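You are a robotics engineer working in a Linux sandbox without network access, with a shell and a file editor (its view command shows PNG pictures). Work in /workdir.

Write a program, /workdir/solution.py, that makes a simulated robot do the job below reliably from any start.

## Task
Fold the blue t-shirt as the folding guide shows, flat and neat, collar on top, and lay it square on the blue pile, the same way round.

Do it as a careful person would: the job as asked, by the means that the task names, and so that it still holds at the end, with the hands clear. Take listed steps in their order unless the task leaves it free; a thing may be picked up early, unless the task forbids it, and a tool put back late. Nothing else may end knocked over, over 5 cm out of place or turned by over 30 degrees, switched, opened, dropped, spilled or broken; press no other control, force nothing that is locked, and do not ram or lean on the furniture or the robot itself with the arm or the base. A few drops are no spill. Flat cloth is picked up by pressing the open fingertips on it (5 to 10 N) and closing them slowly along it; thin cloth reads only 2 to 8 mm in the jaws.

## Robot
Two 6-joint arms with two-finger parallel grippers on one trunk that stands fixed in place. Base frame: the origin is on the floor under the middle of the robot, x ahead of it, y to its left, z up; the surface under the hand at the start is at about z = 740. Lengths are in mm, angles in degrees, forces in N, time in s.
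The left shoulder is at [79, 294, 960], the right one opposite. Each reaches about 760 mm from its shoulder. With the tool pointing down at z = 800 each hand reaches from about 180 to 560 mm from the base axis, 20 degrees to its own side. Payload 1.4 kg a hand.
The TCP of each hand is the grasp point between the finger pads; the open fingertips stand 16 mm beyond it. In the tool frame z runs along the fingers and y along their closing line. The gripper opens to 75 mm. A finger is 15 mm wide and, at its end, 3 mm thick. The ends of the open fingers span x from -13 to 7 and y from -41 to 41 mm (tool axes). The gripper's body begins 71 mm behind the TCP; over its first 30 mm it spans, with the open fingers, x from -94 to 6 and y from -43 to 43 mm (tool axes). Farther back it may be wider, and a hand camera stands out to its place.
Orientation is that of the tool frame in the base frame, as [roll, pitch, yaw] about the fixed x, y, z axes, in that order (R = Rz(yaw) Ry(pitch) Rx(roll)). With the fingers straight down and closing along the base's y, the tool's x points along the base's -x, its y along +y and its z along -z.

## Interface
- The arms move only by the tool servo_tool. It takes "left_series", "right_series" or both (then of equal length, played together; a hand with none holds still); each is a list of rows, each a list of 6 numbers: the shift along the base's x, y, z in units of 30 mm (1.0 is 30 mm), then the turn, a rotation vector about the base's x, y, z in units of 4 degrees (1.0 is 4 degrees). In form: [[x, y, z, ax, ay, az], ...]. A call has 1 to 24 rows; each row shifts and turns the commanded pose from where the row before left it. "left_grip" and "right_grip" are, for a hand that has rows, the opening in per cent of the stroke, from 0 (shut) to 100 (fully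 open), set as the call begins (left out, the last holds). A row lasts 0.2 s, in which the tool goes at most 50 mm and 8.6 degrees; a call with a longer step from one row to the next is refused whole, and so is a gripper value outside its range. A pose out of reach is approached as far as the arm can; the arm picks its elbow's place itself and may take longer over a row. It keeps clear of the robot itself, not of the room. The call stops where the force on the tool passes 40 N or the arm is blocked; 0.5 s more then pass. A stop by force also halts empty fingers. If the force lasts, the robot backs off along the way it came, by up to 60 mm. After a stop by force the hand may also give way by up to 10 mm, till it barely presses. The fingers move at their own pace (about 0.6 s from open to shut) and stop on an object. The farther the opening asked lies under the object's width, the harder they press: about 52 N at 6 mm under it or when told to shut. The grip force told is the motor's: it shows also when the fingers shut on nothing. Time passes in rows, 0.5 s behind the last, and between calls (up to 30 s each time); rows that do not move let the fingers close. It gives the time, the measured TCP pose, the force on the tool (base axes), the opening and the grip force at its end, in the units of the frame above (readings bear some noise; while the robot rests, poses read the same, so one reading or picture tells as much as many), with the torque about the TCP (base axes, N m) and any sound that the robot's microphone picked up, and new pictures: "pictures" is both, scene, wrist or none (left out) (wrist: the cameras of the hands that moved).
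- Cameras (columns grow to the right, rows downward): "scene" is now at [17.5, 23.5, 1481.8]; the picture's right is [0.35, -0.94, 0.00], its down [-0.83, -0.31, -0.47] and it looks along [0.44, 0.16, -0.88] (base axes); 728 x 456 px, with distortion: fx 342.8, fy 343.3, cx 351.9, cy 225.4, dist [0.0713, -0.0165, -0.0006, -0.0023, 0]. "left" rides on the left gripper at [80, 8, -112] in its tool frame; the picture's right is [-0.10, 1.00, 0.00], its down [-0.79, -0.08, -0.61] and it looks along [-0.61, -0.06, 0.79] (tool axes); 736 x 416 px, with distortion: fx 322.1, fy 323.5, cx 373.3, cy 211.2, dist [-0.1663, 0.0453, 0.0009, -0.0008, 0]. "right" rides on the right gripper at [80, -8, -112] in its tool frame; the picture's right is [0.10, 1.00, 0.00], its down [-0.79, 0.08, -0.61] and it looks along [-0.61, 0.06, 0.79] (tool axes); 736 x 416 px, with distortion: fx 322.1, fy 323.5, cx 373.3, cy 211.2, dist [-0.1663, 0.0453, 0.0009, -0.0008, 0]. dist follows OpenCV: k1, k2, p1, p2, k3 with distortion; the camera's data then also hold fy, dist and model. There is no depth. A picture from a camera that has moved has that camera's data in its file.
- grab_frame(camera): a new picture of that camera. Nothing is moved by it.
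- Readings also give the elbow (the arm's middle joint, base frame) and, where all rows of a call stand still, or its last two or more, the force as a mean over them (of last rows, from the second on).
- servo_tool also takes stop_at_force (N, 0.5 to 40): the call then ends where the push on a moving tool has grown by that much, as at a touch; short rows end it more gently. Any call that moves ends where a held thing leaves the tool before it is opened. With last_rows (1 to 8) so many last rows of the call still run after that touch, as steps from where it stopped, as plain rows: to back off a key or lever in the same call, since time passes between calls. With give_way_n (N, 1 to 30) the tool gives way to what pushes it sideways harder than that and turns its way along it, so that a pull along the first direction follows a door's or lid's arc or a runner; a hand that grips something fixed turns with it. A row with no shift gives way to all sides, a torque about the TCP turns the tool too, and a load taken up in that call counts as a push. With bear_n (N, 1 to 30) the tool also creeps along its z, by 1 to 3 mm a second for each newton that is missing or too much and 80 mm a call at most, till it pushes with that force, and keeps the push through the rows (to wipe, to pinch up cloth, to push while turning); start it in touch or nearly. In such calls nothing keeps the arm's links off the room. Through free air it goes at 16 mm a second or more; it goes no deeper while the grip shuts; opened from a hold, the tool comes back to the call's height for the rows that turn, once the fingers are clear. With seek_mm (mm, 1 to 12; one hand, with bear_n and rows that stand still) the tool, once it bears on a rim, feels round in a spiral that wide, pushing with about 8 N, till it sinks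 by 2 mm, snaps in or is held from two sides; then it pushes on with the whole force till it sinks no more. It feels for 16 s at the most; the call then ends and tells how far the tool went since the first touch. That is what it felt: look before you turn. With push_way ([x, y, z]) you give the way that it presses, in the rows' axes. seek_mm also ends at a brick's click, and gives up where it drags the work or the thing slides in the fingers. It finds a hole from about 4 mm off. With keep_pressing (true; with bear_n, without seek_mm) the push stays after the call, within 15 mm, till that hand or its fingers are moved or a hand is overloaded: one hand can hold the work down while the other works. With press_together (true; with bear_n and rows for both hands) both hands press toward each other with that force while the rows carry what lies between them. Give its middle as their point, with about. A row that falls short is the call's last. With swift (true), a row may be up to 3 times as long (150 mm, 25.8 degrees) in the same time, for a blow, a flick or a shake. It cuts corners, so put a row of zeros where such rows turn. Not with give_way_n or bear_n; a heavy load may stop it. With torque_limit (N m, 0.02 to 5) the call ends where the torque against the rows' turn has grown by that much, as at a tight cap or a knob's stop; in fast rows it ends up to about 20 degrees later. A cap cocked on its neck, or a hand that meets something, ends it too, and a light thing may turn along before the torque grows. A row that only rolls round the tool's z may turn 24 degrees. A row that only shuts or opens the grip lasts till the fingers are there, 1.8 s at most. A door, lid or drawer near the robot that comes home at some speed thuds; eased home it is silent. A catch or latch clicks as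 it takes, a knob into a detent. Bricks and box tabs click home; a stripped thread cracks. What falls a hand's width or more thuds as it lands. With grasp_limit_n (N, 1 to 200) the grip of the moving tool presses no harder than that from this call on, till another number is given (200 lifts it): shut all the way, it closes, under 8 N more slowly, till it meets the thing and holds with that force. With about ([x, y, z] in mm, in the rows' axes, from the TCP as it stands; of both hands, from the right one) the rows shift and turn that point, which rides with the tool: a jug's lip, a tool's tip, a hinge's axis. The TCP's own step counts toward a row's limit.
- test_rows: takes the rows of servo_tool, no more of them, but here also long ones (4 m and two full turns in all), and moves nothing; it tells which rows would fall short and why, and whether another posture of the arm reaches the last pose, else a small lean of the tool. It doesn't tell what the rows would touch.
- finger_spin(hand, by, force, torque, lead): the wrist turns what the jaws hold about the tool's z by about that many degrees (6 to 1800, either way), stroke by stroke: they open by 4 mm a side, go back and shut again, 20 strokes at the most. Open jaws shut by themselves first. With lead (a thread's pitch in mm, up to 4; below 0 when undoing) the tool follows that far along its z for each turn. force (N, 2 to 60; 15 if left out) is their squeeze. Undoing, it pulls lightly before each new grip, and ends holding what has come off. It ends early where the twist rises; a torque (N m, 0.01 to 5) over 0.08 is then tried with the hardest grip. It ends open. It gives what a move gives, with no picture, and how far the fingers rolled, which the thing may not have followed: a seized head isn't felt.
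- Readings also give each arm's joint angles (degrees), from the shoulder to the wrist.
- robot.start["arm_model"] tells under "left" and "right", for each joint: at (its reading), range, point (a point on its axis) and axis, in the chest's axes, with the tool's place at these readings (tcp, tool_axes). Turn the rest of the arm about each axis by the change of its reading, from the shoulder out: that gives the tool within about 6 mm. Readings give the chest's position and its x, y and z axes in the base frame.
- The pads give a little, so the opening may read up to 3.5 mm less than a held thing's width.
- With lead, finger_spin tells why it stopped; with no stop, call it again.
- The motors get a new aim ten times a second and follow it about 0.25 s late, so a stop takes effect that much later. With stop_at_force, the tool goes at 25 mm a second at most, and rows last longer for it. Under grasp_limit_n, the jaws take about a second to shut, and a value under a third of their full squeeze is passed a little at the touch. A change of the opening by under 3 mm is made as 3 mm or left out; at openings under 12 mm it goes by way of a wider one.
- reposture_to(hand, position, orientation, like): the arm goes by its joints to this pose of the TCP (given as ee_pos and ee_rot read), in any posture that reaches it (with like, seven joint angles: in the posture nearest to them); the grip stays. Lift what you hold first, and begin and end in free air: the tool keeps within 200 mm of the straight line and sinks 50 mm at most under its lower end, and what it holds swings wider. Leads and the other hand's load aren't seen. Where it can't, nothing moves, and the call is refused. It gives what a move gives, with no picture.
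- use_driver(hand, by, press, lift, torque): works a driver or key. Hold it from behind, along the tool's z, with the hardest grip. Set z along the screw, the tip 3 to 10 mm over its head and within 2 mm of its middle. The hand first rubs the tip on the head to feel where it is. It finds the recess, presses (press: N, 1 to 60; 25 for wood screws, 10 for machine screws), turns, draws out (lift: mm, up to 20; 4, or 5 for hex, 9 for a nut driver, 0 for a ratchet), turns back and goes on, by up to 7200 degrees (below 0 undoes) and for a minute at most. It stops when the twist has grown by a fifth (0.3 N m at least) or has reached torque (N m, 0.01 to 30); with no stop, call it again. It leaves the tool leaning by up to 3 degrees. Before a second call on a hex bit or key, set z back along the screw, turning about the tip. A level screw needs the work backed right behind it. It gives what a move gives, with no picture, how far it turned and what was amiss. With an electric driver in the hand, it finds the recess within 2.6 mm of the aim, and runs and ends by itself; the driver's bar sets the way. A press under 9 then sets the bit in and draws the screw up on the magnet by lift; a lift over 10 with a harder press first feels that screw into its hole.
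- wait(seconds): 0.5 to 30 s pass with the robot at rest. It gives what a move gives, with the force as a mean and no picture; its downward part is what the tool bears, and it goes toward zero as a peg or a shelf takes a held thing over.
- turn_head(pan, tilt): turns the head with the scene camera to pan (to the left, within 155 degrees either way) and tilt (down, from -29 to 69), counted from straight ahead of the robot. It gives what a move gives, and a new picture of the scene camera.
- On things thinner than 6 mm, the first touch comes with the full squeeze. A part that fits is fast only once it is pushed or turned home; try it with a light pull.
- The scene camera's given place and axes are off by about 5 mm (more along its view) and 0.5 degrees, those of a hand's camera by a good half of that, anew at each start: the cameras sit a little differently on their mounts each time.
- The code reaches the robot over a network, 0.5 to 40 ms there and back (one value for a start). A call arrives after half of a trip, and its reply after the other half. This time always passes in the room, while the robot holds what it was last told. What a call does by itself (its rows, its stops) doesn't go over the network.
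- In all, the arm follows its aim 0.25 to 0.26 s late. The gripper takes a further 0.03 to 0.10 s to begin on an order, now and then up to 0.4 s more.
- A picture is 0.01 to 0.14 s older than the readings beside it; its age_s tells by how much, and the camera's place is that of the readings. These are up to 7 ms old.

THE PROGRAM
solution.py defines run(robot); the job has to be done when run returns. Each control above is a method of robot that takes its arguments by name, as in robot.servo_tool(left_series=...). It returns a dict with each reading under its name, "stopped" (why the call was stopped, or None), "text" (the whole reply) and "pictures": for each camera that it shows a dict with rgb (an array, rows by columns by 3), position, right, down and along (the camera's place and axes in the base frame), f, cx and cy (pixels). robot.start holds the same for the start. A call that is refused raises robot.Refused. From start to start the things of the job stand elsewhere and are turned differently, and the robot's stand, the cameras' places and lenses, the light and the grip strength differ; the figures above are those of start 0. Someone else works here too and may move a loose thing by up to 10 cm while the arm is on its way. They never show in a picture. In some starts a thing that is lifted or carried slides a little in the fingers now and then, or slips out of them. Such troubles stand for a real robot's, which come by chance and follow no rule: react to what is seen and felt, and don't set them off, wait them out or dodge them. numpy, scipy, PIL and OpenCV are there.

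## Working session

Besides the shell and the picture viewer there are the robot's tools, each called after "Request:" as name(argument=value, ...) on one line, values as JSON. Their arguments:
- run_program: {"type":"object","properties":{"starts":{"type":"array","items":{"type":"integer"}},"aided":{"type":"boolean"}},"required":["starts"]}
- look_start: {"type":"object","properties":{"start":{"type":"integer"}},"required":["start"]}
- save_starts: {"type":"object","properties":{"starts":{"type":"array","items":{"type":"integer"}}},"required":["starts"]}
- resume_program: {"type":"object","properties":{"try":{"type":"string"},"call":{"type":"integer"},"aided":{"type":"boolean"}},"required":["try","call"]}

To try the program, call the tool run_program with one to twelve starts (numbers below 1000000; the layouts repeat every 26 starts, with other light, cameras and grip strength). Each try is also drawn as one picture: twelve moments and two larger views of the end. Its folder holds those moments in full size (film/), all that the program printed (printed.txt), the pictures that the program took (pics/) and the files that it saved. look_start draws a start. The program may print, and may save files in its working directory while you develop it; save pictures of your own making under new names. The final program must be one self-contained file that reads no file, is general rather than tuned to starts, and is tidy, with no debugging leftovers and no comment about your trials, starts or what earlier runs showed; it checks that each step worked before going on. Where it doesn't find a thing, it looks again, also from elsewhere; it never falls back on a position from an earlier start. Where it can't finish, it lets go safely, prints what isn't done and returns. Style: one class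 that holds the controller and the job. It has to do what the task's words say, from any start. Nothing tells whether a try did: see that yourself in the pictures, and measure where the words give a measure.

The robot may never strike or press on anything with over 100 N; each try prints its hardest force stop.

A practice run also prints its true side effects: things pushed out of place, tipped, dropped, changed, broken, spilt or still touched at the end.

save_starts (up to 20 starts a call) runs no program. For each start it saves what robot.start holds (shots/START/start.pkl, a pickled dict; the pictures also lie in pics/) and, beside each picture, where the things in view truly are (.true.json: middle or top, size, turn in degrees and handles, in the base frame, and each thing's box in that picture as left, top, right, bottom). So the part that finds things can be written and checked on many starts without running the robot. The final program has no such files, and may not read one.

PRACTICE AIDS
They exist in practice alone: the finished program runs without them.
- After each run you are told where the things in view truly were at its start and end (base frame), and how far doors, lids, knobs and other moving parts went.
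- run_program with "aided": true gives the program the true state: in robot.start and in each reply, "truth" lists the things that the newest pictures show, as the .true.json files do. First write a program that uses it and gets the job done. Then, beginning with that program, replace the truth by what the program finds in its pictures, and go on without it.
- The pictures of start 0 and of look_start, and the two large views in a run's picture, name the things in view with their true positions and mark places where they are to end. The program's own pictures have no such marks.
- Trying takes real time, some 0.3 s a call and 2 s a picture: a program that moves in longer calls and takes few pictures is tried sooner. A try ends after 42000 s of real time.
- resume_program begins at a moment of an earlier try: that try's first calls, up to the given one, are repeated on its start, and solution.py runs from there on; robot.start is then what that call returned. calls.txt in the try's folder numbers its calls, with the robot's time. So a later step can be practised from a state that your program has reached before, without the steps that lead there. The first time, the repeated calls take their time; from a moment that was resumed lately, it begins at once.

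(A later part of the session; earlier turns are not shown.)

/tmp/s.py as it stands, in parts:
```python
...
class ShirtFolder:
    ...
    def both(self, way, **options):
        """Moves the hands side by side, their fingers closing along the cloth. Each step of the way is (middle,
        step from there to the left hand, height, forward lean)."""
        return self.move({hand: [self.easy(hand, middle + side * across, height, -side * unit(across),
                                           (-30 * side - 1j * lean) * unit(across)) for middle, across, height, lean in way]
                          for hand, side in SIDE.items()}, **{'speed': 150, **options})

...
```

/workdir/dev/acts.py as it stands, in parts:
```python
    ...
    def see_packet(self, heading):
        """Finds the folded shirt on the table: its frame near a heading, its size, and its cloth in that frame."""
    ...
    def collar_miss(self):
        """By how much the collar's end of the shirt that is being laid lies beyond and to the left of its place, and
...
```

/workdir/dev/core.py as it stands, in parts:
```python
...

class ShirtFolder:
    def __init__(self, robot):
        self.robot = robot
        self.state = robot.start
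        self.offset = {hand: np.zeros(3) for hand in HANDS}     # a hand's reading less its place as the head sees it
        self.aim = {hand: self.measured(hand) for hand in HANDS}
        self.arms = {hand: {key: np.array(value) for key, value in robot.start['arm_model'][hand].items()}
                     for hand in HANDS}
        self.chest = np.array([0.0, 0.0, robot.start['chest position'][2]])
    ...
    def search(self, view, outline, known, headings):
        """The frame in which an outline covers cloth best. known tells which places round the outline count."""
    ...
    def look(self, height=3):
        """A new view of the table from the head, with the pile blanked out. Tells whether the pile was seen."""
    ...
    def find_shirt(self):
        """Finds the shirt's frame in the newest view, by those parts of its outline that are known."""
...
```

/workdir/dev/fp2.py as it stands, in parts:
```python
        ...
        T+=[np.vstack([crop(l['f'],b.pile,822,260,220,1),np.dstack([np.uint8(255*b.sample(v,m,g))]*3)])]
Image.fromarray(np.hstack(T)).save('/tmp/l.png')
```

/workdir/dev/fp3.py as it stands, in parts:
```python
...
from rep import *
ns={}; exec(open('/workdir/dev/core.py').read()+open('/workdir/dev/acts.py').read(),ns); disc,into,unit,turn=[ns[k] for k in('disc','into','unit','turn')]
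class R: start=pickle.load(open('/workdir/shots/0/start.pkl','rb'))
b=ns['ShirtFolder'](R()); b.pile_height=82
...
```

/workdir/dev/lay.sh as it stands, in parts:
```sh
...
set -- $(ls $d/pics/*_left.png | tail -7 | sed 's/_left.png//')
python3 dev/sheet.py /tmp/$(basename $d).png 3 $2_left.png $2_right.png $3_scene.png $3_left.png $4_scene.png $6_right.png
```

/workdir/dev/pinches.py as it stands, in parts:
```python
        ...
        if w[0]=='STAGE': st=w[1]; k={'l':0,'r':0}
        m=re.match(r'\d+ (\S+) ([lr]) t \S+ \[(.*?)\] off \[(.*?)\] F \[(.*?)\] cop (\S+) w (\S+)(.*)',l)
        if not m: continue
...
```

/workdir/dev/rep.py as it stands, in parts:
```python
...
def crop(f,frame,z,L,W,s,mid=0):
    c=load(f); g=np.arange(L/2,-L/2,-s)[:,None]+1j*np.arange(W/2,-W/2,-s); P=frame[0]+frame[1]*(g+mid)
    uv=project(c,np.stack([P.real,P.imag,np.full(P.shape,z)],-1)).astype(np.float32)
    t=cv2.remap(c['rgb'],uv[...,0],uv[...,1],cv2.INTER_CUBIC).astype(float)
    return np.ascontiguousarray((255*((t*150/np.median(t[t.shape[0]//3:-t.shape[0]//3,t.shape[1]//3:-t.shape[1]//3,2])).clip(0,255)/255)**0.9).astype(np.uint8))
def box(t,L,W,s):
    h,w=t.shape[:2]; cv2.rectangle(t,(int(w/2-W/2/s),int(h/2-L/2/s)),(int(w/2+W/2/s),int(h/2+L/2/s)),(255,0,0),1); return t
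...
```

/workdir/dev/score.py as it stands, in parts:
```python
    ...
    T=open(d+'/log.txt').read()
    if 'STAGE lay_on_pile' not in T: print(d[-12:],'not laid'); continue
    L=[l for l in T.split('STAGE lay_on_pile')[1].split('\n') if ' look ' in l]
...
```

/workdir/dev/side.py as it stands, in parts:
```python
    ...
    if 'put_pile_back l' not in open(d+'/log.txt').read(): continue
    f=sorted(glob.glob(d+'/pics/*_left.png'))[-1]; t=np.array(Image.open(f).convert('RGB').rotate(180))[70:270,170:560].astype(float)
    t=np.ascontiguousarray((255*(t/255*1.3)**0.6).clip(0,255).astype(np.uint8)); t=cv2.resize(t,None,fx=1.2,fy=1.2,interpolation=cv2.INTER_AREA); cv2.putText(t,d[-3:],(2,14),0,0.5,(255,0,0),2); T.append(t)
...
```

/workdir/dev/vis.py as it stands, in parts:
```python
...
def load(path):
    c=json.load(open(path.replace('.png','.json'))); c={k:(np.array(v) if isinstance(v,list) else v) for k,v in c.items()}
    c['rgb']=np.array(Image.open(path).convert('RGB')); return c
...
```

View /tmp/g.png

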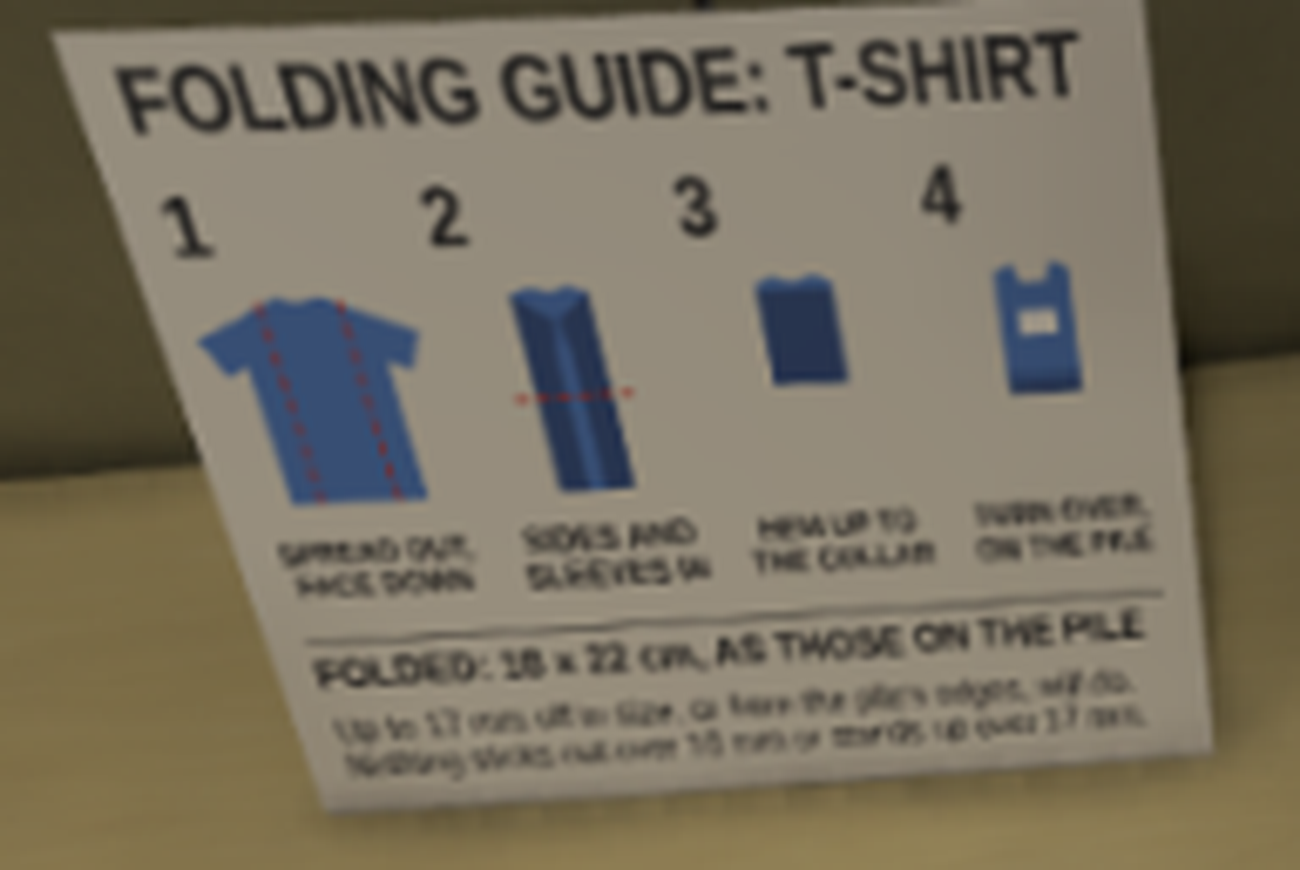

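```bash
cd /workdir/dev && python3 - <<'E'
import glob
from vis import *
T=[]
for d in sorted(glob.glob('../runs/073_start*'))[:12]:
    fs=sorted(glob.glob(d+'/pics/*_scene.png'))[-6:]
    f=fs[-1]; im=Image.open(f).convert('RGB')
    T.append(np.array(im.crop((100,0,440,150))))
Image.fromarray(np.vstack([np.hstack(T[i:i+2]) for i in range(0,8,2)])).resize((1700,1500),Image.LANCZOS).save('/tmp/g.png')
E
bash -c 'python3 score.py ../runs/07[012]_start*'
```

```text
070_start780 169 224x188 y  -3 rot  -4 far   9 near  -4 L  -1 R  14 neck   8 worst 14 top 835
070_start781 141 unseen
070_start782 181 222x182 y  -5 rot  -3 far  -3 near   2 L  -5 R  10 neck  -4 worst 10 top 837
070_start783 152 222x172 y   9 rot   1 far  -7 near   8 L   5 R -16 neck   1 worst 16 top 838
070_start784 159 218x183 y  -3 rot   1 far  10 near -19 L   3 R   6 neck  -9 worst 19 top 838
070_start785 167 227x177 y  -3 rot  -2 far   4 near  -3 L  -5 R   2 neck   0 worst  7 top 839
070_start786 not laid
070_start787 141 223x174 y   6 rot   1 far  -3 near   2 L   5 R -13 neck   0 worst 13 top 838
070_start788 152 219x172 y   0 rot   0 far  -5 near   2 L  -2 R  -4 neck  10 worst 12 top 839
070_start789 190 219x186 y   4 rot  -3 far   9 near -17 L   6 R   8 neck  -3 worst 17 top 844
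070_start790 147 203x165 y   0 rot   0 far -12 near -12 L  -8 R  -7 neck  10 worst 21 top 843
070_start791 144 220x185 y   7 rot  -3 far   0 near  -1 L   9 R   5 neck   3 worst  9 top 844
071_start758 143 211x182 y  -2 rot  -5 far  -4 near  -4 L  -1 R  21 neck -16 worst 21 top 837
071_start793 168 232x187 y   0 rot  -4 far  11 near   0 L   0 R  12 neck  -9 worst 12 top 842
071_start794 148 229x176 y   1 rot   1 far  -4 near   9 L  10 R   1 neck   0 worst 10 top 841
071_start795 133 224x187 y   2 rot  -5 far   4 near  -4 L   3 R  17 neck  -4 worst 17 top 837
071_start796 160 221x166 y   0 rot   2 far  -9 near   8 L  -5 R  -9 neck  -4 worst 18 top 852
071_start797 153 233x175 y  -1 rot  -5 far  15 near   0 L   3 R   2 neck  -5 worst 15 top 838
071_start798 138 222x181 y  -6 rot   0 far -15 near  13 L   0 R  10 neck   8 worst 15 top 837
071_start799 not laid
071_start802 159 224x173 y  -6 rot  -4 far   4 near  -7 L  -8 R  10 neck  -1 worst 11 top 842
071_start805 141 224x183 y  -4 rot  -1 far  12 near -10 L  -1 R  12 neck -20 worst 20 top 842
071_start808 169 228x176 y   7 rot   2 far  -2 near   4 L   8 R -11 neck  -8 worst 11 top 834
071_start812 160 219x176 y  -3 rot  -8 far  -8 near   2 L   3 R  12 neck   0 worst 12 top 838
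072_start799 183 226x177 y  -7 rot   1 far   5 near  -3 L  -3 R   7 neck  -4 worst  7 top 836
072_start816 158 218x177 y  -2 rot  -1 far  -1 near   0 L  -8 R   0 neck   0 worst  8 top 836
072_start819 180 229x183 y  -1 rot   0 far  12 near  -9 L   3 R   7 neck   0 worst 12 top 836
072_start828 133 218x186 y   1 rot  -1 far -12 near   9 L   3 R   6 neck   0 worst 12 top 838
072_start829 140 227x185 y   0 rot   0 far   2 near  -2 L   2 R   0 neck   4 worst  4 top 837
072_start830 170 219x174 y  -1 rot   1 far  -9 near   1 L   7 R   3 neck   0 worst 10 top 840
072_start832 146 218x178 y   0 rot  -1 far  -6 near   4 L  -4 R   2 neck  -6 worst  6 top 836
072_start834 189 231x186 y   3 rot   1 far   8 near  -3 L  11 R  -2 neck   0 worst 11 top 838
072_start835 120 223x170 y   0 rot  -2 far  -6 near   6 L  -4 R  -5 neck   4 worst 14 top 835
072_start838 136 221x181 y  -5 rot   0 far  -2 near  -1 L   0 R  13 neck  -9 worst 13 top 837
072_start841 163 218x184 y   2 rot  -2 far   0 near  -4 L   4 R   8 neck   0 worst  8 top 839
072_start842 173 226x184 y  -4 rot   2 far   0 near   0 L  -1 R   4 neck   4 worst  4 top 834
```

View /tmp/g.png

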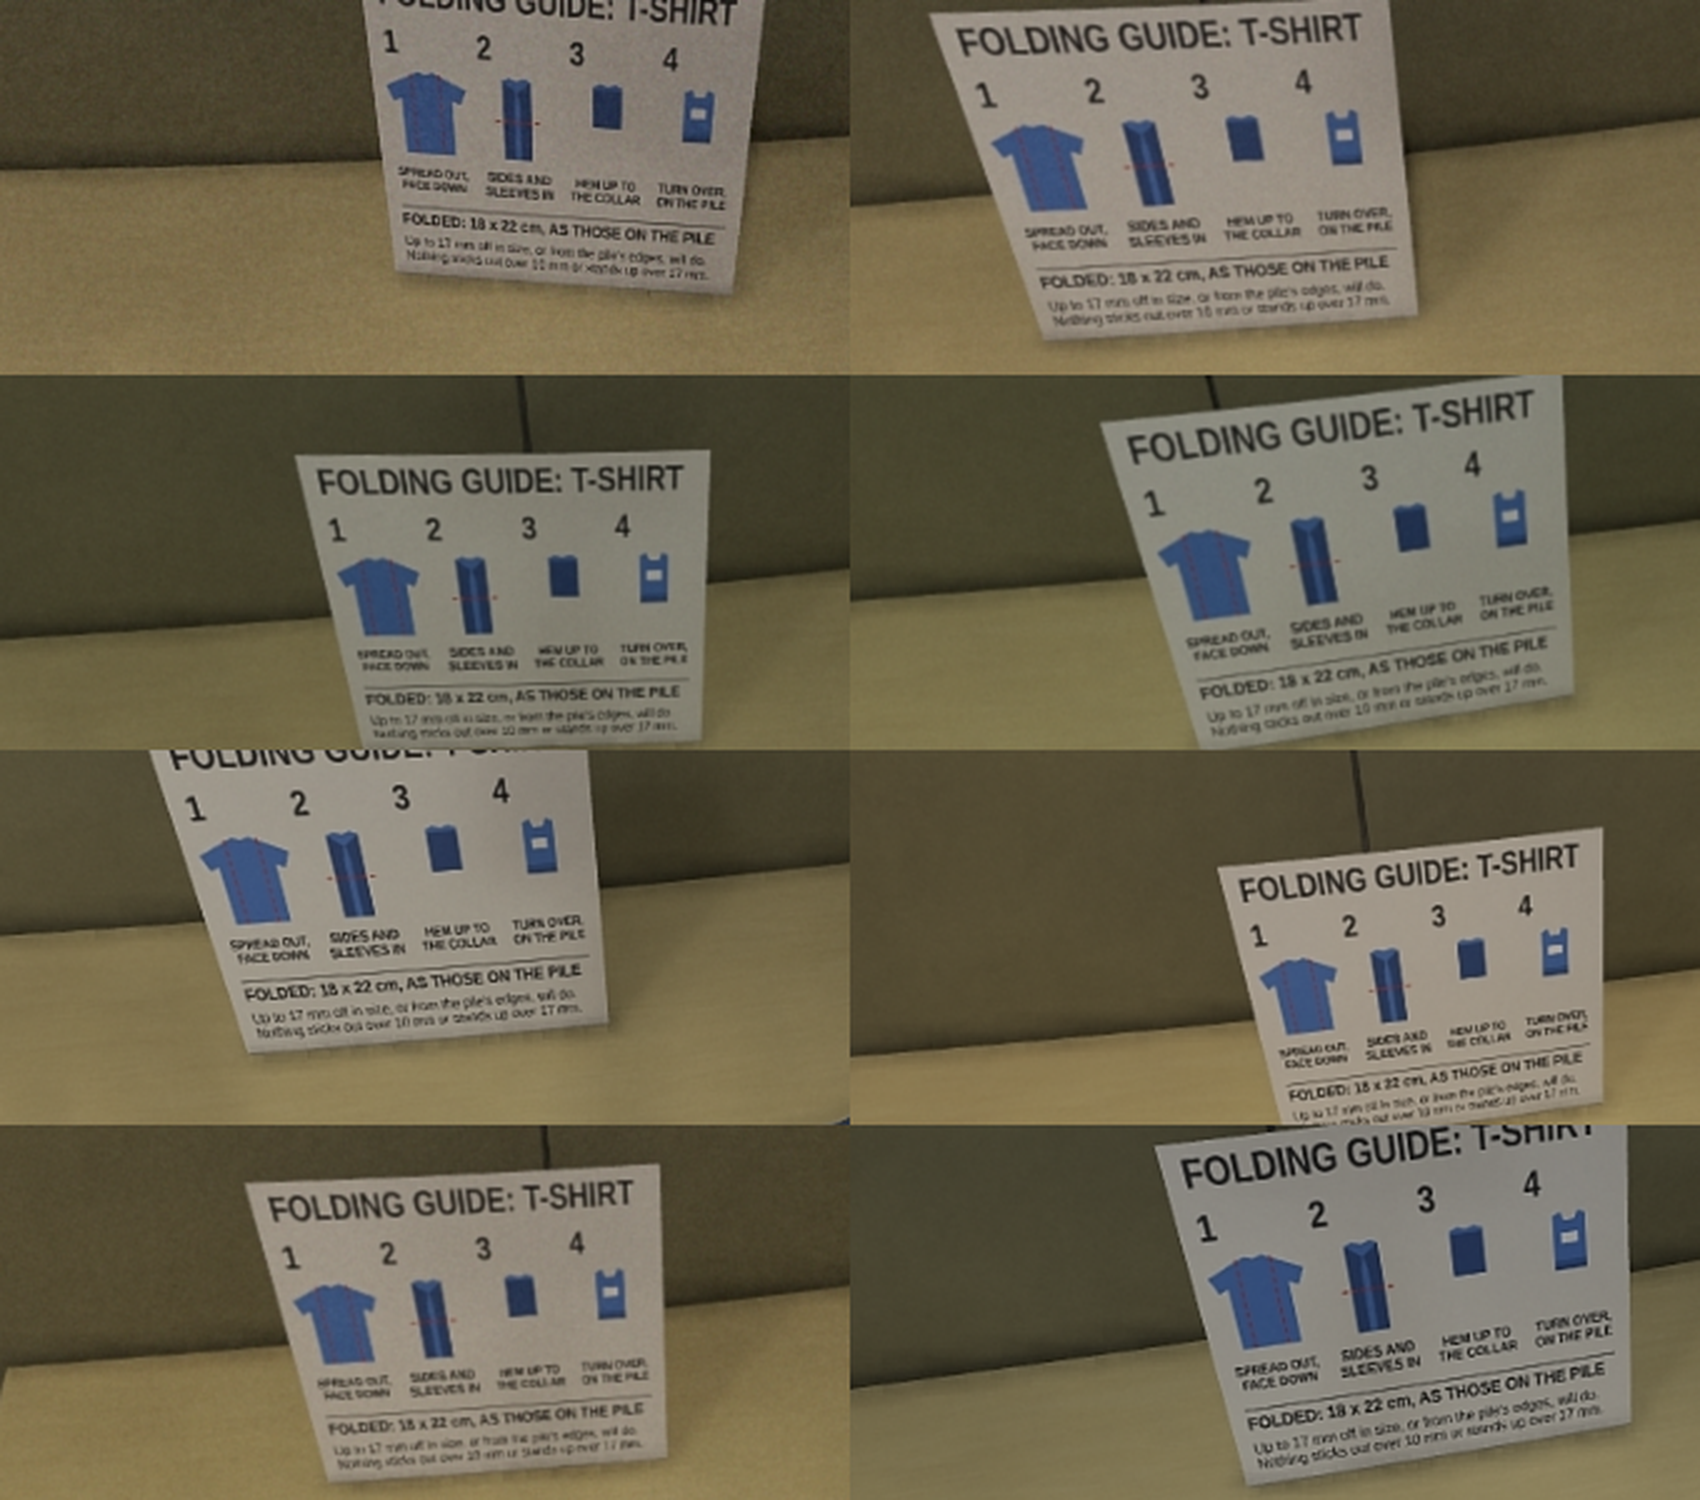

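```bash
cd /workdir/dev && cat > ends.py <<'E'
"""ends.py run 'start:x,y,yaw' ...: top views of the end against the top slab"""
import sys; sys.path.insert(0,'/workdir/dev')
from rep import *
T=[]
for a in sys.argv[2:]:
    st,p=a.split(':'); x,y,w=map(float,p.split(',')); d=f'/workdir/runs/{sys.argv[1]}_start{st}'
    f=sorted(glob.glob(d+'/pics/*_scene.png'))[-1]
    t=box(crop(f,(complex(x,y),np.exp(1j*np.radians(w+90))),815,300,260,0.8),225,185,0.8); cv2.putText(t,st,(2,14),0,0.5,(255,0,0),2); T.append(t)
while len(T)%4: T.append(T[0]*0)
Image.fromarray(np.vstack([np.hstack(T[i:i+4]) for i in range(0,len(T),4)])).save('/tmp/l.png')
E
python3 ends.py 073 858:410,-338,-112 859:438,-241,-85 860:472,-470,-89 861:318,-203,-85 862:449,-330,-66 863:481,-382,-74 864:458,-491,-106 865:380,-361,-104 866:386,-482,-124 867:338,-357,-97 868:297,-348,-92 869:410,-333,-87
```

```text
(no output)
```

View /tmp/l.png

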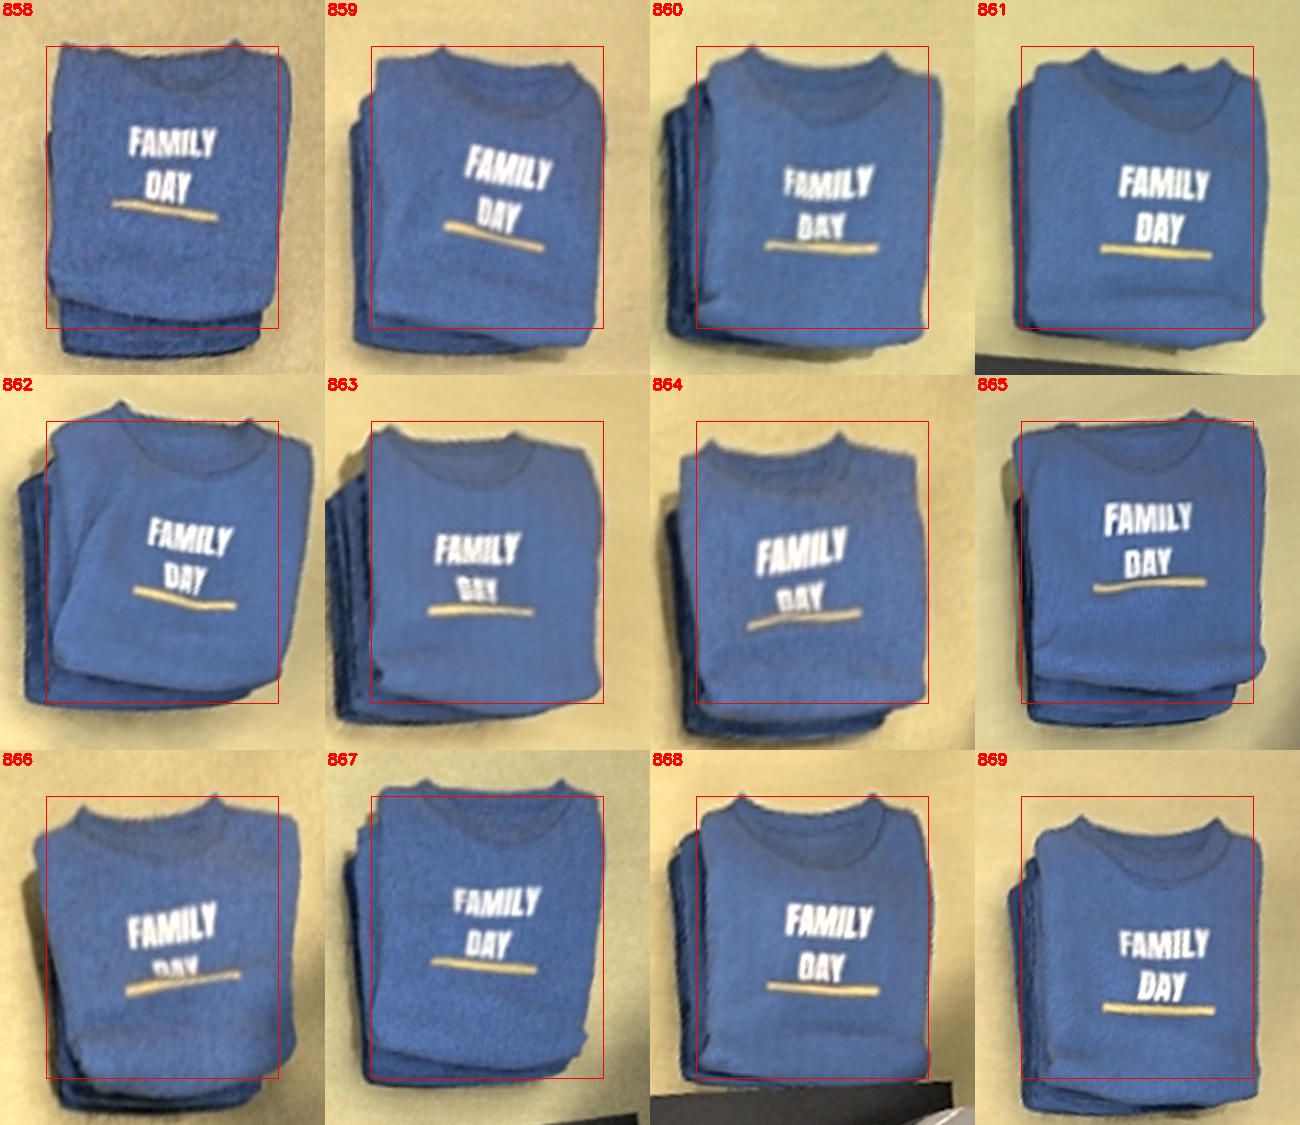

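```bash
cd /workdir/dev && cat > ua.py <<'E'
"""ua.py dirs: stage views of runs without log: after left side, strip, packet, spun packet"""
import sys,pickle; sys.path.insert(0,'/workdir/dev')
from rep import *
ns={}; exec(open('/workdir/dev/core.py').read()+open('/workdir/dev/acts.py').read(),ns)
class R:
    start=pickle.load(open('/workdir/shots/0/start.pkl','rb'))
    def grab_frame(s,camera): return {'pictures':{'scene':load(s.f)}}
rows=[]
for d in sys.argv[1:]:
    r=R(); b=ns['ShirtFolder'](r)
    fs=sorted(glob.glob(d+'/pics/*.png')); both=sorted({f[:-9] for f in fs if f.endswith('_left.png') and f[:-9]+'_right.png' in fs and '000_' not in f})
    S=[f for f in fs if f.endswith('scene.png')]
    r.f=S[2]; b.look(); b.find_shirt(); h=b.shirt[1]
    st=[f for f in S if f<both[0]][-1]; pk=[f for f in S if f>both[0]][1]; sp=[f for f in S if f<both[-1]][-1]
    T=[]
    r.f=st; b.see_packet(h); T.append(box(crop(st,b.packet.frame,743,480,260,1.5),440,180,1.5))
    for f,hh in((pk,h),(sp,-1)):
        r.f=f; b.see_packet(hh); T.append(box(crop(f,b.packet.frame,750,320,250,1),220,180,1))
    t=np.ascontiguousarray(np.hstack(T)); cv2.putText(t,d[-3:],(2,14),0,0.5,(255,0,0),2); rows.append(t)
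if len(rows)%2: rows.append(rows[0]*0)
Image.fromarray(np.vstack([np.hstack(rows[i:i+2]) for i in range(0,len(rows),2)])).save('/tmp/l.png')
E
python3 ua.py ../runs/073_start{858,859,862,863,864,865,866,868}
```

```text
(no output)
```

View /tmp/l.png

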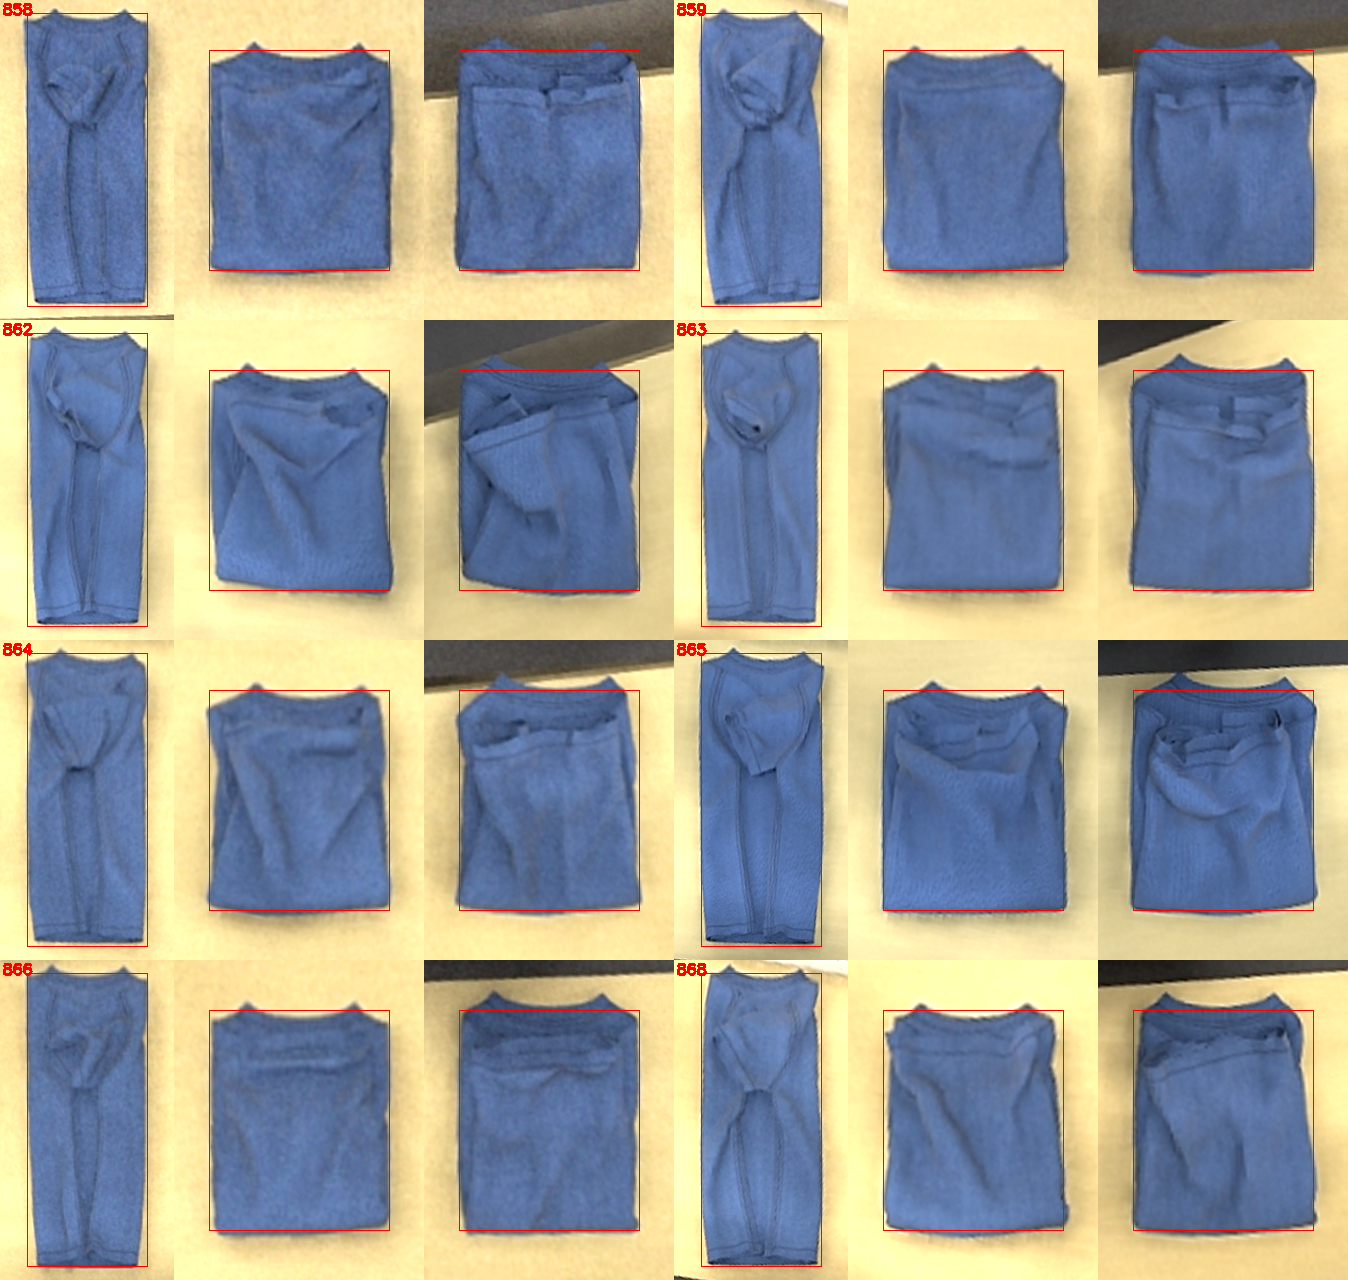

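```bash
cd /workdir/dev && cat > tz.py <<'E'
import sys,ast
for d in sys.argv[1:]:
    st=None; out={}
    for l in open(d+'/log.txt'):
        if l.startswith('STAGE'): st=l.split()[1]
        elif ' look {' in l:
            t=ast.literal_eval(l.split(' look ')[1].split(' PILE')[0])
            if t: out.setdefault(st,[]).append((int(t['top_z']),int(t['centre'][2])))
    f=lambda k,i,b:('%2d/%2d'%(out[k][i][0]-b,out[k][i][1]-b)) if k in out else '  -  '
    print(d[-12:],'strip',f('fold_sleeve',-1,740),'packet',f('fold_hem',-1,740),'spun',f('lay_on_pile',0,740),'laid',f('lay_on_pile',-1,802))
E
python3 tz.py ../runs/07[12]_start*; cat lay.py; grep " look {" ../runs/072_start842/log.txt | tail -1
```

```text
071_start758 strip 33/ 8 packet 54/14 spun 49/13 laid 35/14
071_start793 strip 38/ 8 packet 52/14 spun 48/13 laid 41/14
071_start794 strip 38/ 8 packet 45/13 spun 41/12 laid 39/13
071_start795 strip 30/ 8 packet 48/13 spun 40/12 laid 35/15
071_start796 strip 30/ 7 packet 51/13 spun 47/12 laid 53/17
071_start797 strip 28/ 7 packet 49/12 spun 54/12 laid 36/15
071_start798 strip 38/ 7 packet 44/13 spun 44/12 laid 35/13
071_start799 strip 42/ 9 packet   -   spun   -   laid   -  
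071_start802 strip 33/ 7 packet 47/13 spun 42/12 laid 35/15
071_start805 strip 34/ 8 packet 47/13 spun 40/12 laid 40/15
071_start808 strip 47/ 8 packet 43/13 spun 38/12 laid 33/13
071_start812 strip 27/ 7 packet 52/13 spun 42/12 laid 36/15
072_start799 strip 29/ 8 packet 49/13 spun 43/12 laid 35/14
072_start816 strip 31/ 7 packet 45/12 spun 43/12 laid 34/14
072_start819 strip 28/ 8 packet 54/15 spun 46/13 laid 35/12
072_start828 strip 45/ 9 packet 48/15 spun 40/13 laid 37/14
072_start829 strip 33/ 8 packet 44/13 spun 42/11 laid 35/14
072_start830 strip 28/ 7 packet 45/13 spun 38/12 laid 39/16
072_start832 strip 27/ 7 packet 48/13 spun 41/12 laid 35/15
072_start834 strip 42/ 8 packet 44/13 spun 36/12 laid 36/14
072_start835 strip 45/ 8 packet 50/14 spun 41/13 laid 33/14
072_start838 strip 39/ 8 packet 48/14 spun 41/12 laid 35/13
072_start841 strip 36/ 8 packet 47/13 spun 38/12 laid 38/15
072_start842 strip 27/ 7 packet 41/13 spun 39/12 laid 32/12
"""lay.py out dirs: the head's view while the shirt is still held, after letting go, and at the end"""
import sys; sys.path.insert(0,'/workdir/dev')
from rep import *
T=[]
for d in sys.argv[2:]:
    A=looks(d); L=[l for l in A if l['stage']=='lay_on_pile']
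    if len(L)<3: continue
    f=fr(L[-2]['pile'])
    r=np.ascontiguousarray(np.hstack([box(crop(l['f'],f,815,330,260,1.2,-15),225,185,1.2) for l in L[-2:]])); cv2.putText(r,d[-3:],(2,14),0,0.5,(255,0,0),2); T.append(r)
T+=[T[0]*0]*(-len(T)%3)
Image.fromarray(np.vstack([np.hstack(T[i:i+3]) for i in range(0,len(T),3)])).save(sys.argv[1])
173 look {'centre': [284.0, -356.0, 814.0], 'corners': [[177.0, -438.0, 812.0], [380.0, -466.0, 804.0], [407.0, -280.0, 809.0], [197.0, -259.0, 821.0]], 'top_z': 834.0, 'own_corners': [[378.0, -326.0, 810.0], [359.0, -400.0, 813.0], [332.0, -314.0, 822.0], [319.0, -413.0, 814.0]], 'neck': [403.0, -370.0, 804.0]} PILE [([298.0, -357.0], -99.0), ([301.0, -371.0], -98.0), ([305.0, -370.0], -98.0)]
```

```bash
cd /workdir/dev && cat > ul.py <<'E'
"""ul.py run 'start:x,y,yaw'...: the looks from the laying on"""
import sys,pickle; sys.path.insert(0,'/workdir/dev')
from rep import *
ns={}; exec(open('/workdir/dev/core.py').read()+open('/workdir/dev/acts.py').read(),ns)
class R:
    start=pickle.load(open('/workdir/shots/0/start.pkl','rb'))
    def grab_frame(s,camera): return {'pictures':{'scene':load(s.f)}}
rows=[]
for d in sys.argv[1:]:
    r=R(); b=ns['ShirtFolder'](r)
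    fs=sorted(glob.glob(d+'/pics/*.png')); both=sorted({f[:-9] for f in fs if f.endswith('_left.png') and f[:-9]+'_right.png' in fs and '000_' not in f})
    S=[f for f in fs if f.endswith('scene.png')]
    sp=[f for f in S if f<both[-1]][-1]; r.f=sp; b.look(); T=[]
    for f in S[S.index(sp):][:5]:
        t=box(crop(f,b.pile,810,320,260,1),225,185,1); r.f=f; cv2.putText(t,d[-3:]+' %d %d %d'%b.collar_miss(),(2,14),0,0.5,(255,0,0),2); T.append(t)
    rows.append(np.hstack(T+[T[0]*0]*(5-len(T))))
Image.fromarray(np.vstack(rows)).save('/tmp/l.png')
E
python3 ul.py ../runs/073_start{858,859,862,866}
```

```text
(no output)
```

View /tmp/l.png

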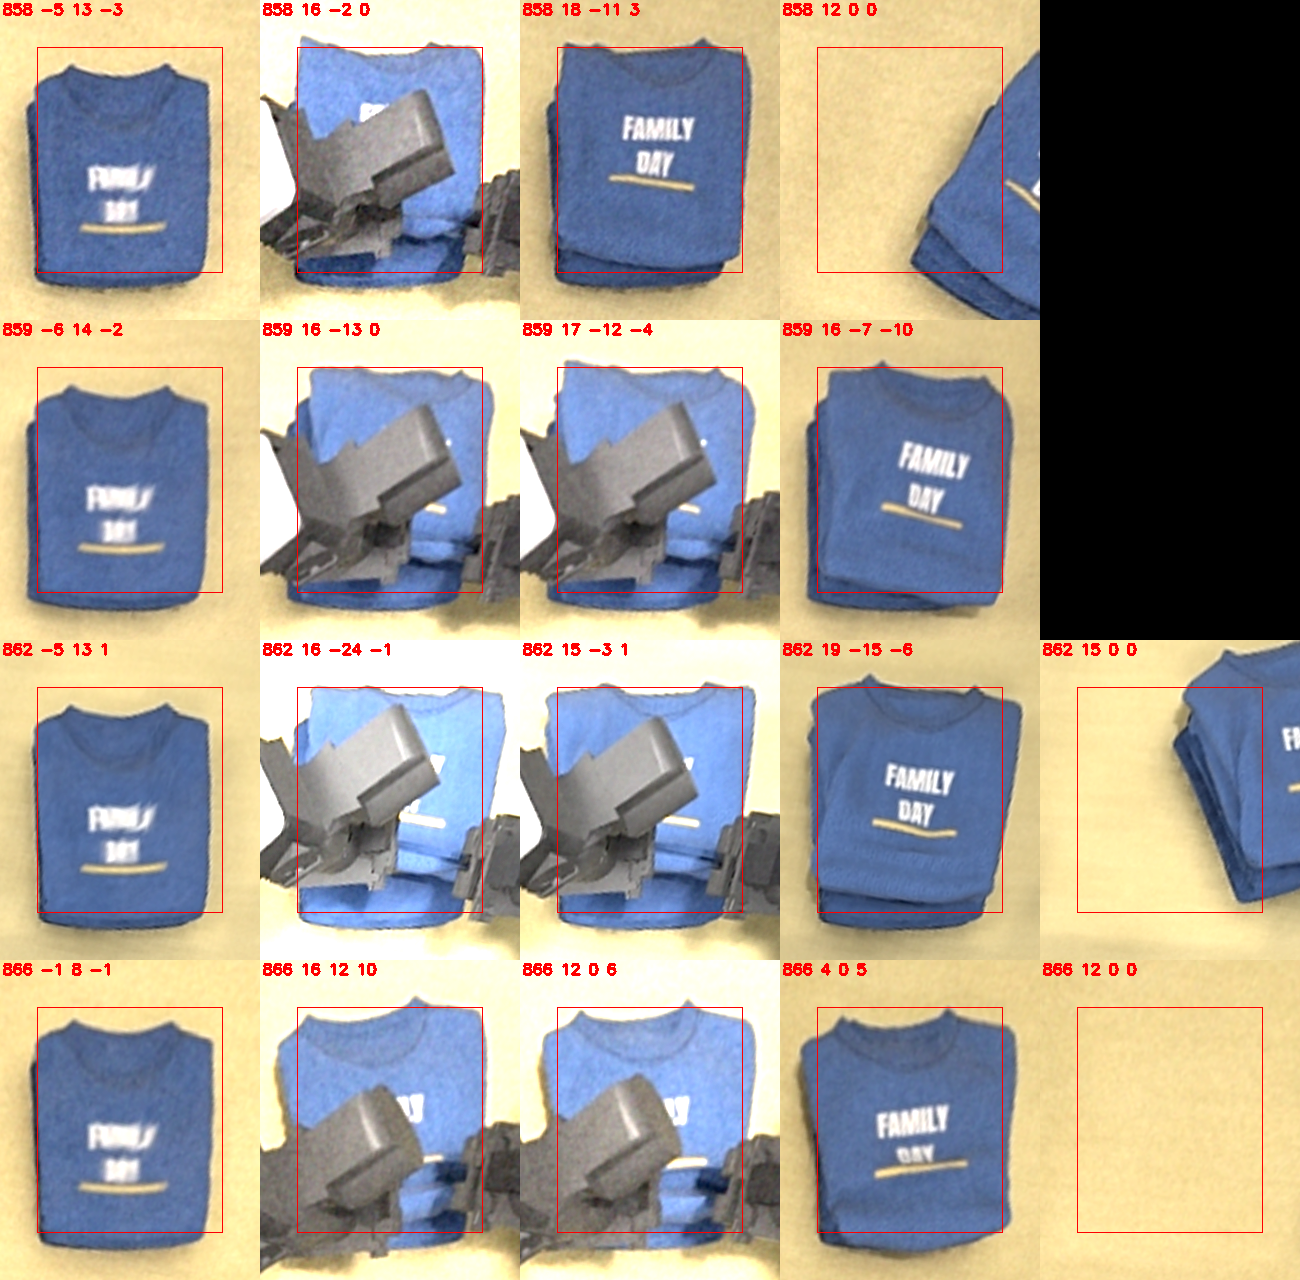

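```bash
cd /workdir/dev && cat > rl.py <<'E'
"""rl.py dirs: true corners in the top slab's frame, held and released, and the hands' lags"""
import sys,numpy as np,ast,re
def cs(l,P0=None):
    a,b=l.split(' look ')[1].split(' PILE '); t=ast.literal_eval(a); P=ast.literal_eval(b) or P0
    if not t or not P: return None,P
    o=complex(*P[0][0]); h=np.exp(1j*np.radians(P[0][1]+90))
    C=np.array([(complex(*c[:2])-o)/h for c in t['corners']]); C=C[np.argsort(np.angle(C-C.mean()))]
    return np.r_[C,(complex(*t['neck'][:2])-o)/h],P
f=lambda C:' '.join('%4d,%4d'%(c.real,c.imag) for c in C)
A=[];B=[]
for d in sys.argv[1:]:
    T=open(d+'/log.txt').read()
    if 'STAGE lay_on_pile' not in T: continue
    T=T.split('STAGE lay_on_pile')[1].split('STAGE')[0].split('\n'); L=[l for l in T if ' look ' in l]
    if len(L)<3: continue
    _,P=cs(L[0]); a,_=cs(L[-2],P); b,_=cs(L[-1],P)
    if b is None: continue
    m=[l for l in T if 'MISS' in l]; c=[l for l in T if 'lay_on_pile.carry' in l][-4:]
    off=[np.array(re.search(r'off \[(.*?)\]',l).group(1).split(),float).round().astype(int) for l in c]
    print(d[-3:],'x%d'%P[0][0][0],len(m),m[-1].split('MISS')[1].replace('.','').replace('  ',' ').ljust(14),'|',f(b),'| d',f(b-a) if a is not None else '','|',' '.join('%d,%d,%d'%tuple(o) for o in off[2:]))
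    B.append(b)
    if a is not None: A.append(b-a)
for X in(B,A): X=np.array(X); print(f(X.mean(0)),' sd ',f(X.real.std(0)+1j*X.imag.std(0)))
E
echo "order: near-right far-right far-left near-left neck"; python3 rl.py ../runs/07[012]_start*
```

```text
order: near-right far-right far-left near-left neck
783 x318 1  [17 10 1]     | -123, -77   95, -76   90,  99 -107,  90   97,  13 | d   -4,   0    0,   0   -7,   6   -1,   1    0,   0 | 3,-6,0 6,1,-5
789 x330 2  [15 2 0]      |  -97, -74   97,-102  106, 100  -93,  93  114,  -6 | d    0,  -1    0,   0   -5,   6    0,   0    1,   0 | 8,-4,1 8,4,-3
790 x316 1  [10 0 3]      | -102, -80   85, -87   86,  85 -101,  78   92,   8 | d  -16,   7   -2,   1   -5,   1  -26,  -9   -3,   1 | 5,-8,4 5,4,-3Traceback (most recent call last):
  File "/workdir/dev/rl.py", line 20, in <module>
    print(d[-3:],'x%d'%P[0][0][0],len(m),m[-1].split('MISS')[1].replace('.','').replace('  ',' ').ljust(14),'|',f(b),'| d',f(b-a) if a is not None else '','|',' '.join('%d,%d,%d'%tuple(o) for o in off[2:]))
                       ~^^^
TypeError: 'NoneType' object is not subscriptable
```

```bash
cd /workdir/dev && grep -A60 "STAGE lay_on_pile" ../runs/070_start791/log.txt | cut -c1-190 | grep -v touch | head -50
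```

```text
STAGE lay_on_pile call 109 real 1722
110 look {'centre': [359.0, 134.0, 752.0], 'corners': [[238.0, 63.0, 752.0], [428.0, 31.0, 752.0], [462.0, 203.0, 748.0], [261.0, 237.0, 752.0]], 'top_z': 783.0, 'own_corners': [[271.0, 157.
pile 372,-188 2deg True
packet 332,128 169deg (223+176j)
111 pinch l t 165.0 [448.7 183.7 785.8] off [-1.2  0.9  2.4] F [-0.8, 0.8, 0.1] cop - w 43.9  
111 pinch r t 165.0 [424.2  36.3 785.1] off [ 1.8 -0.5  1.6] F [-1.6, 0.0, 1.3] cop - w 43.9  
locate left (-7-0j) 0.98 offset [ 6.   5.  -2.8]
locate right (10+27j) 0.93 offset [0.  0.  2.4]
112 pinch l t 166.0 [450.2 183.9 771.3] off [-0.3  1.6  2.3] F [0.6, -0.5, 0.1] cop - w 43.9  
112 pinch r t 166.0 [422.3  37.  770. ] off [0.8 0.  0.2] F [-4.1, -2.4, 1.2] cop - w 43.9  
locate left (2+3j) 0.98 offset [-1.   5.   0.3]
locate right (2-8j) 0.99 offset [10.  27.   8.4]
117 pinch l t 170.3 [449.2 182.8 763. ] off [-1.3  0.5  1.9] F [-1.9, -0.7, 0.4] cop - w 43.9  
117 pinch r t 170.3 [421.   37.9 761.7] off [-0.5  0.9 -0.1] F [1.9, 1.8, -0.1] cop - w 43.9  
120 pinch.press l t 173.3 [428.4 182.3 758.6] off [-1.1 -4.   6.3] F [2.0, 1.1, 13.5] cop 1 w 7.1  
120 pinch.press r t 173.3 [406.3  47.2 758.3] off [5.8 6.3 5.4] F [-0.8, -2.1, 8.1] cop -6 w 4.8  
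121 take_fold.carry l t 174.4 [422.9 185.3 778. ] off [-1.1 -0.5 -5.8] F [2.9, -0.1, -1.6] cop - w 6.1  
121 take_fold.carry r t 174.4 [396.5  42.4 778.8] off [-0.5  0.3 -5.1] F [3.0, 2.7, -1.1] cop - w 4.4  
122 lay_on_pile.carry l t 177.2 [ 390.3  197.7 1064.8] off [-1.6 -0.6 -6.9] F [2.0, -0.6, 1.9] cop - w 6.1  
122 lay_on_pile.carry r t 177.2 [ 366.7   43.2 1068.1] off [ 1.2  2.4 -3.8] F [2.5, 4.2, 1.6] cop - w 4.1  
124 lay_on_pile.carry l t 183.6 [ 294.8 -110.   836. ] off [ 2.9 -3.1 -0.7] F [0.3, -0.6, 2.3] cop - w 6.1  
124 lay_on_pile.carry r t 183.6 [ 298.8 -262.   834.8] off [ 2.1  2.6 -1.9] F [1.9, -0.4, 1.6] cop - w 4.1  
125 look {'centre': [380.0, -167.0, 817.0], 'corners': [[300.0, -81.0, 831.0], [314.0, -261.0, 818.0], [499.0, -254.0, 808.0], [489.0, -70.0, 787.0]], 'top_z': 844.0, 'own_corners': [[460.0,
pile 372,-188 2deg MISS [20. 34. 13.]
126 lay_on_pile.carry l t 187.7 [ 508.5  -96.3 1060. ] off [-0.7 -0.3 -7.8] F [5.6, -4.7, 1.0] cop - w 5.8  
126 lay_on_pile.carry r t 187.7 [ 513.6 -256.3 1065.8] off [-0.5  2.2 -5.6] F [-1.4, 1.1, -1.4] cop - w 4.1  
127 lay_on_pile.carry l t 191.5 [ 309.9 -114.   835. ] off [ 2.8 -3.9 -1.7] F [2.1, -2.8, 1.6] cop - w 6.1  
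127 lay_on_pile.carry r t 191.5 [ 283.1 -266.4  835.2] off [ 1.4  2.4 -1.5] F [1.1, -0.7, 0.9] cop - w 4.1  
128 look {'centre': [383.0, -179.0, 817.0], 'corners': [[316.0, -85.0, 830.0], [298.0, -265.0, 817.0], [487.0, -277.0, 812.0], [500.0, -79.0, 803.0]], 'top_z': 842.0, 'own_corners': [[472.0,
pile 372,-188 2deg MISS [16.  2.  1.]
129 lay_on_pile.carry l t 192.9 [ 294.4 -114.6  835. ] off [ 4.  -4.  -1.7] F [2.7, -2.2, 0.7] cop - w 6.1  
129 lay_on_pile.carry r t 192.9 [ 269.9 -267.   835.9] off [ 5.   2.3 -0.8] F [2.1, 0.2, 1.3] cop - w 4.1  
130 lay_on_pile.stay l t 193.8 [ 291.9 -112.   833. ] off [ 1.5 -1.4 -3.7] F [0.5, -1.6, -0.5] cop - w 32.0  
130 lay_on_pile.stay r t 193.8 [ 267.4 -267.8  834.6] off [ 2.5  1.5 -2.1] F [1.0, -0.5, -0.7] cop - w 32.0  
131 lay_on_pile l t 194.6 [ 280.2 -111.3  844.6] off [-0.2 -0.4 -6.1] F [1.4, -0.2, -1.2] cop - w 32.0  
131 lay_on_pile r t 194.6 [ 255.9 -268.5  847.4] off [ 1.   1.1 -3.3] F [0.8, 0.2, -0.9] cop - w 32.0  
132 park l t 198.8 [258.8 470.5 943.8] off [-1.2  0.5 -6.2] F [-2.2, -1.4, -1.4] cop - w 32.0  
132 park r t 198.8 [ 201.1 -599.3  946.6] off [ 1.1  0.7 -3.4] F [-1.4, 2.9, -2.2] cop - w 32.0  
133 look {'centre': [371.0, -178.0, 818.0], 'corners': [[276.0, -254.0, 821.0], [469.0, -282.0, 807.0], [487.0, -77.0, 805.0], [287.0, -89.0, 818.0]], 'top_z': 844.0, 'own_corners': [[460.0,
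pile 396,-186 -1deg True
134 put_pile_back l t 202.7 [365.8 -16.4 799.5] off [-1.1  0.8 -3.8] F [-1.8, 2.4, 1.1] cop - w 75.1  
135 park l t 206.9 [261.2 469.6 943.4] off [ 1.2 -0.4 -6.6] F [2.2, 1.7, -0.6] cop - w 75.1  
STAGE shift_pile call 135 real 2530
plan 393,-321 8deg goal 394,-323 8deg
136 push r t 210.6 [363.5 -43.  872.3] off [ 1.4  0.3 -3.4] F [-2.0, -3.7, -0.2] cop - w 75.1  
137 push r t 212.4 [361.7 -42.  762.6] off [-0.4  1.3 -1.1] F [0.2, -0.2, 0.8] cop - w 75.1  
```

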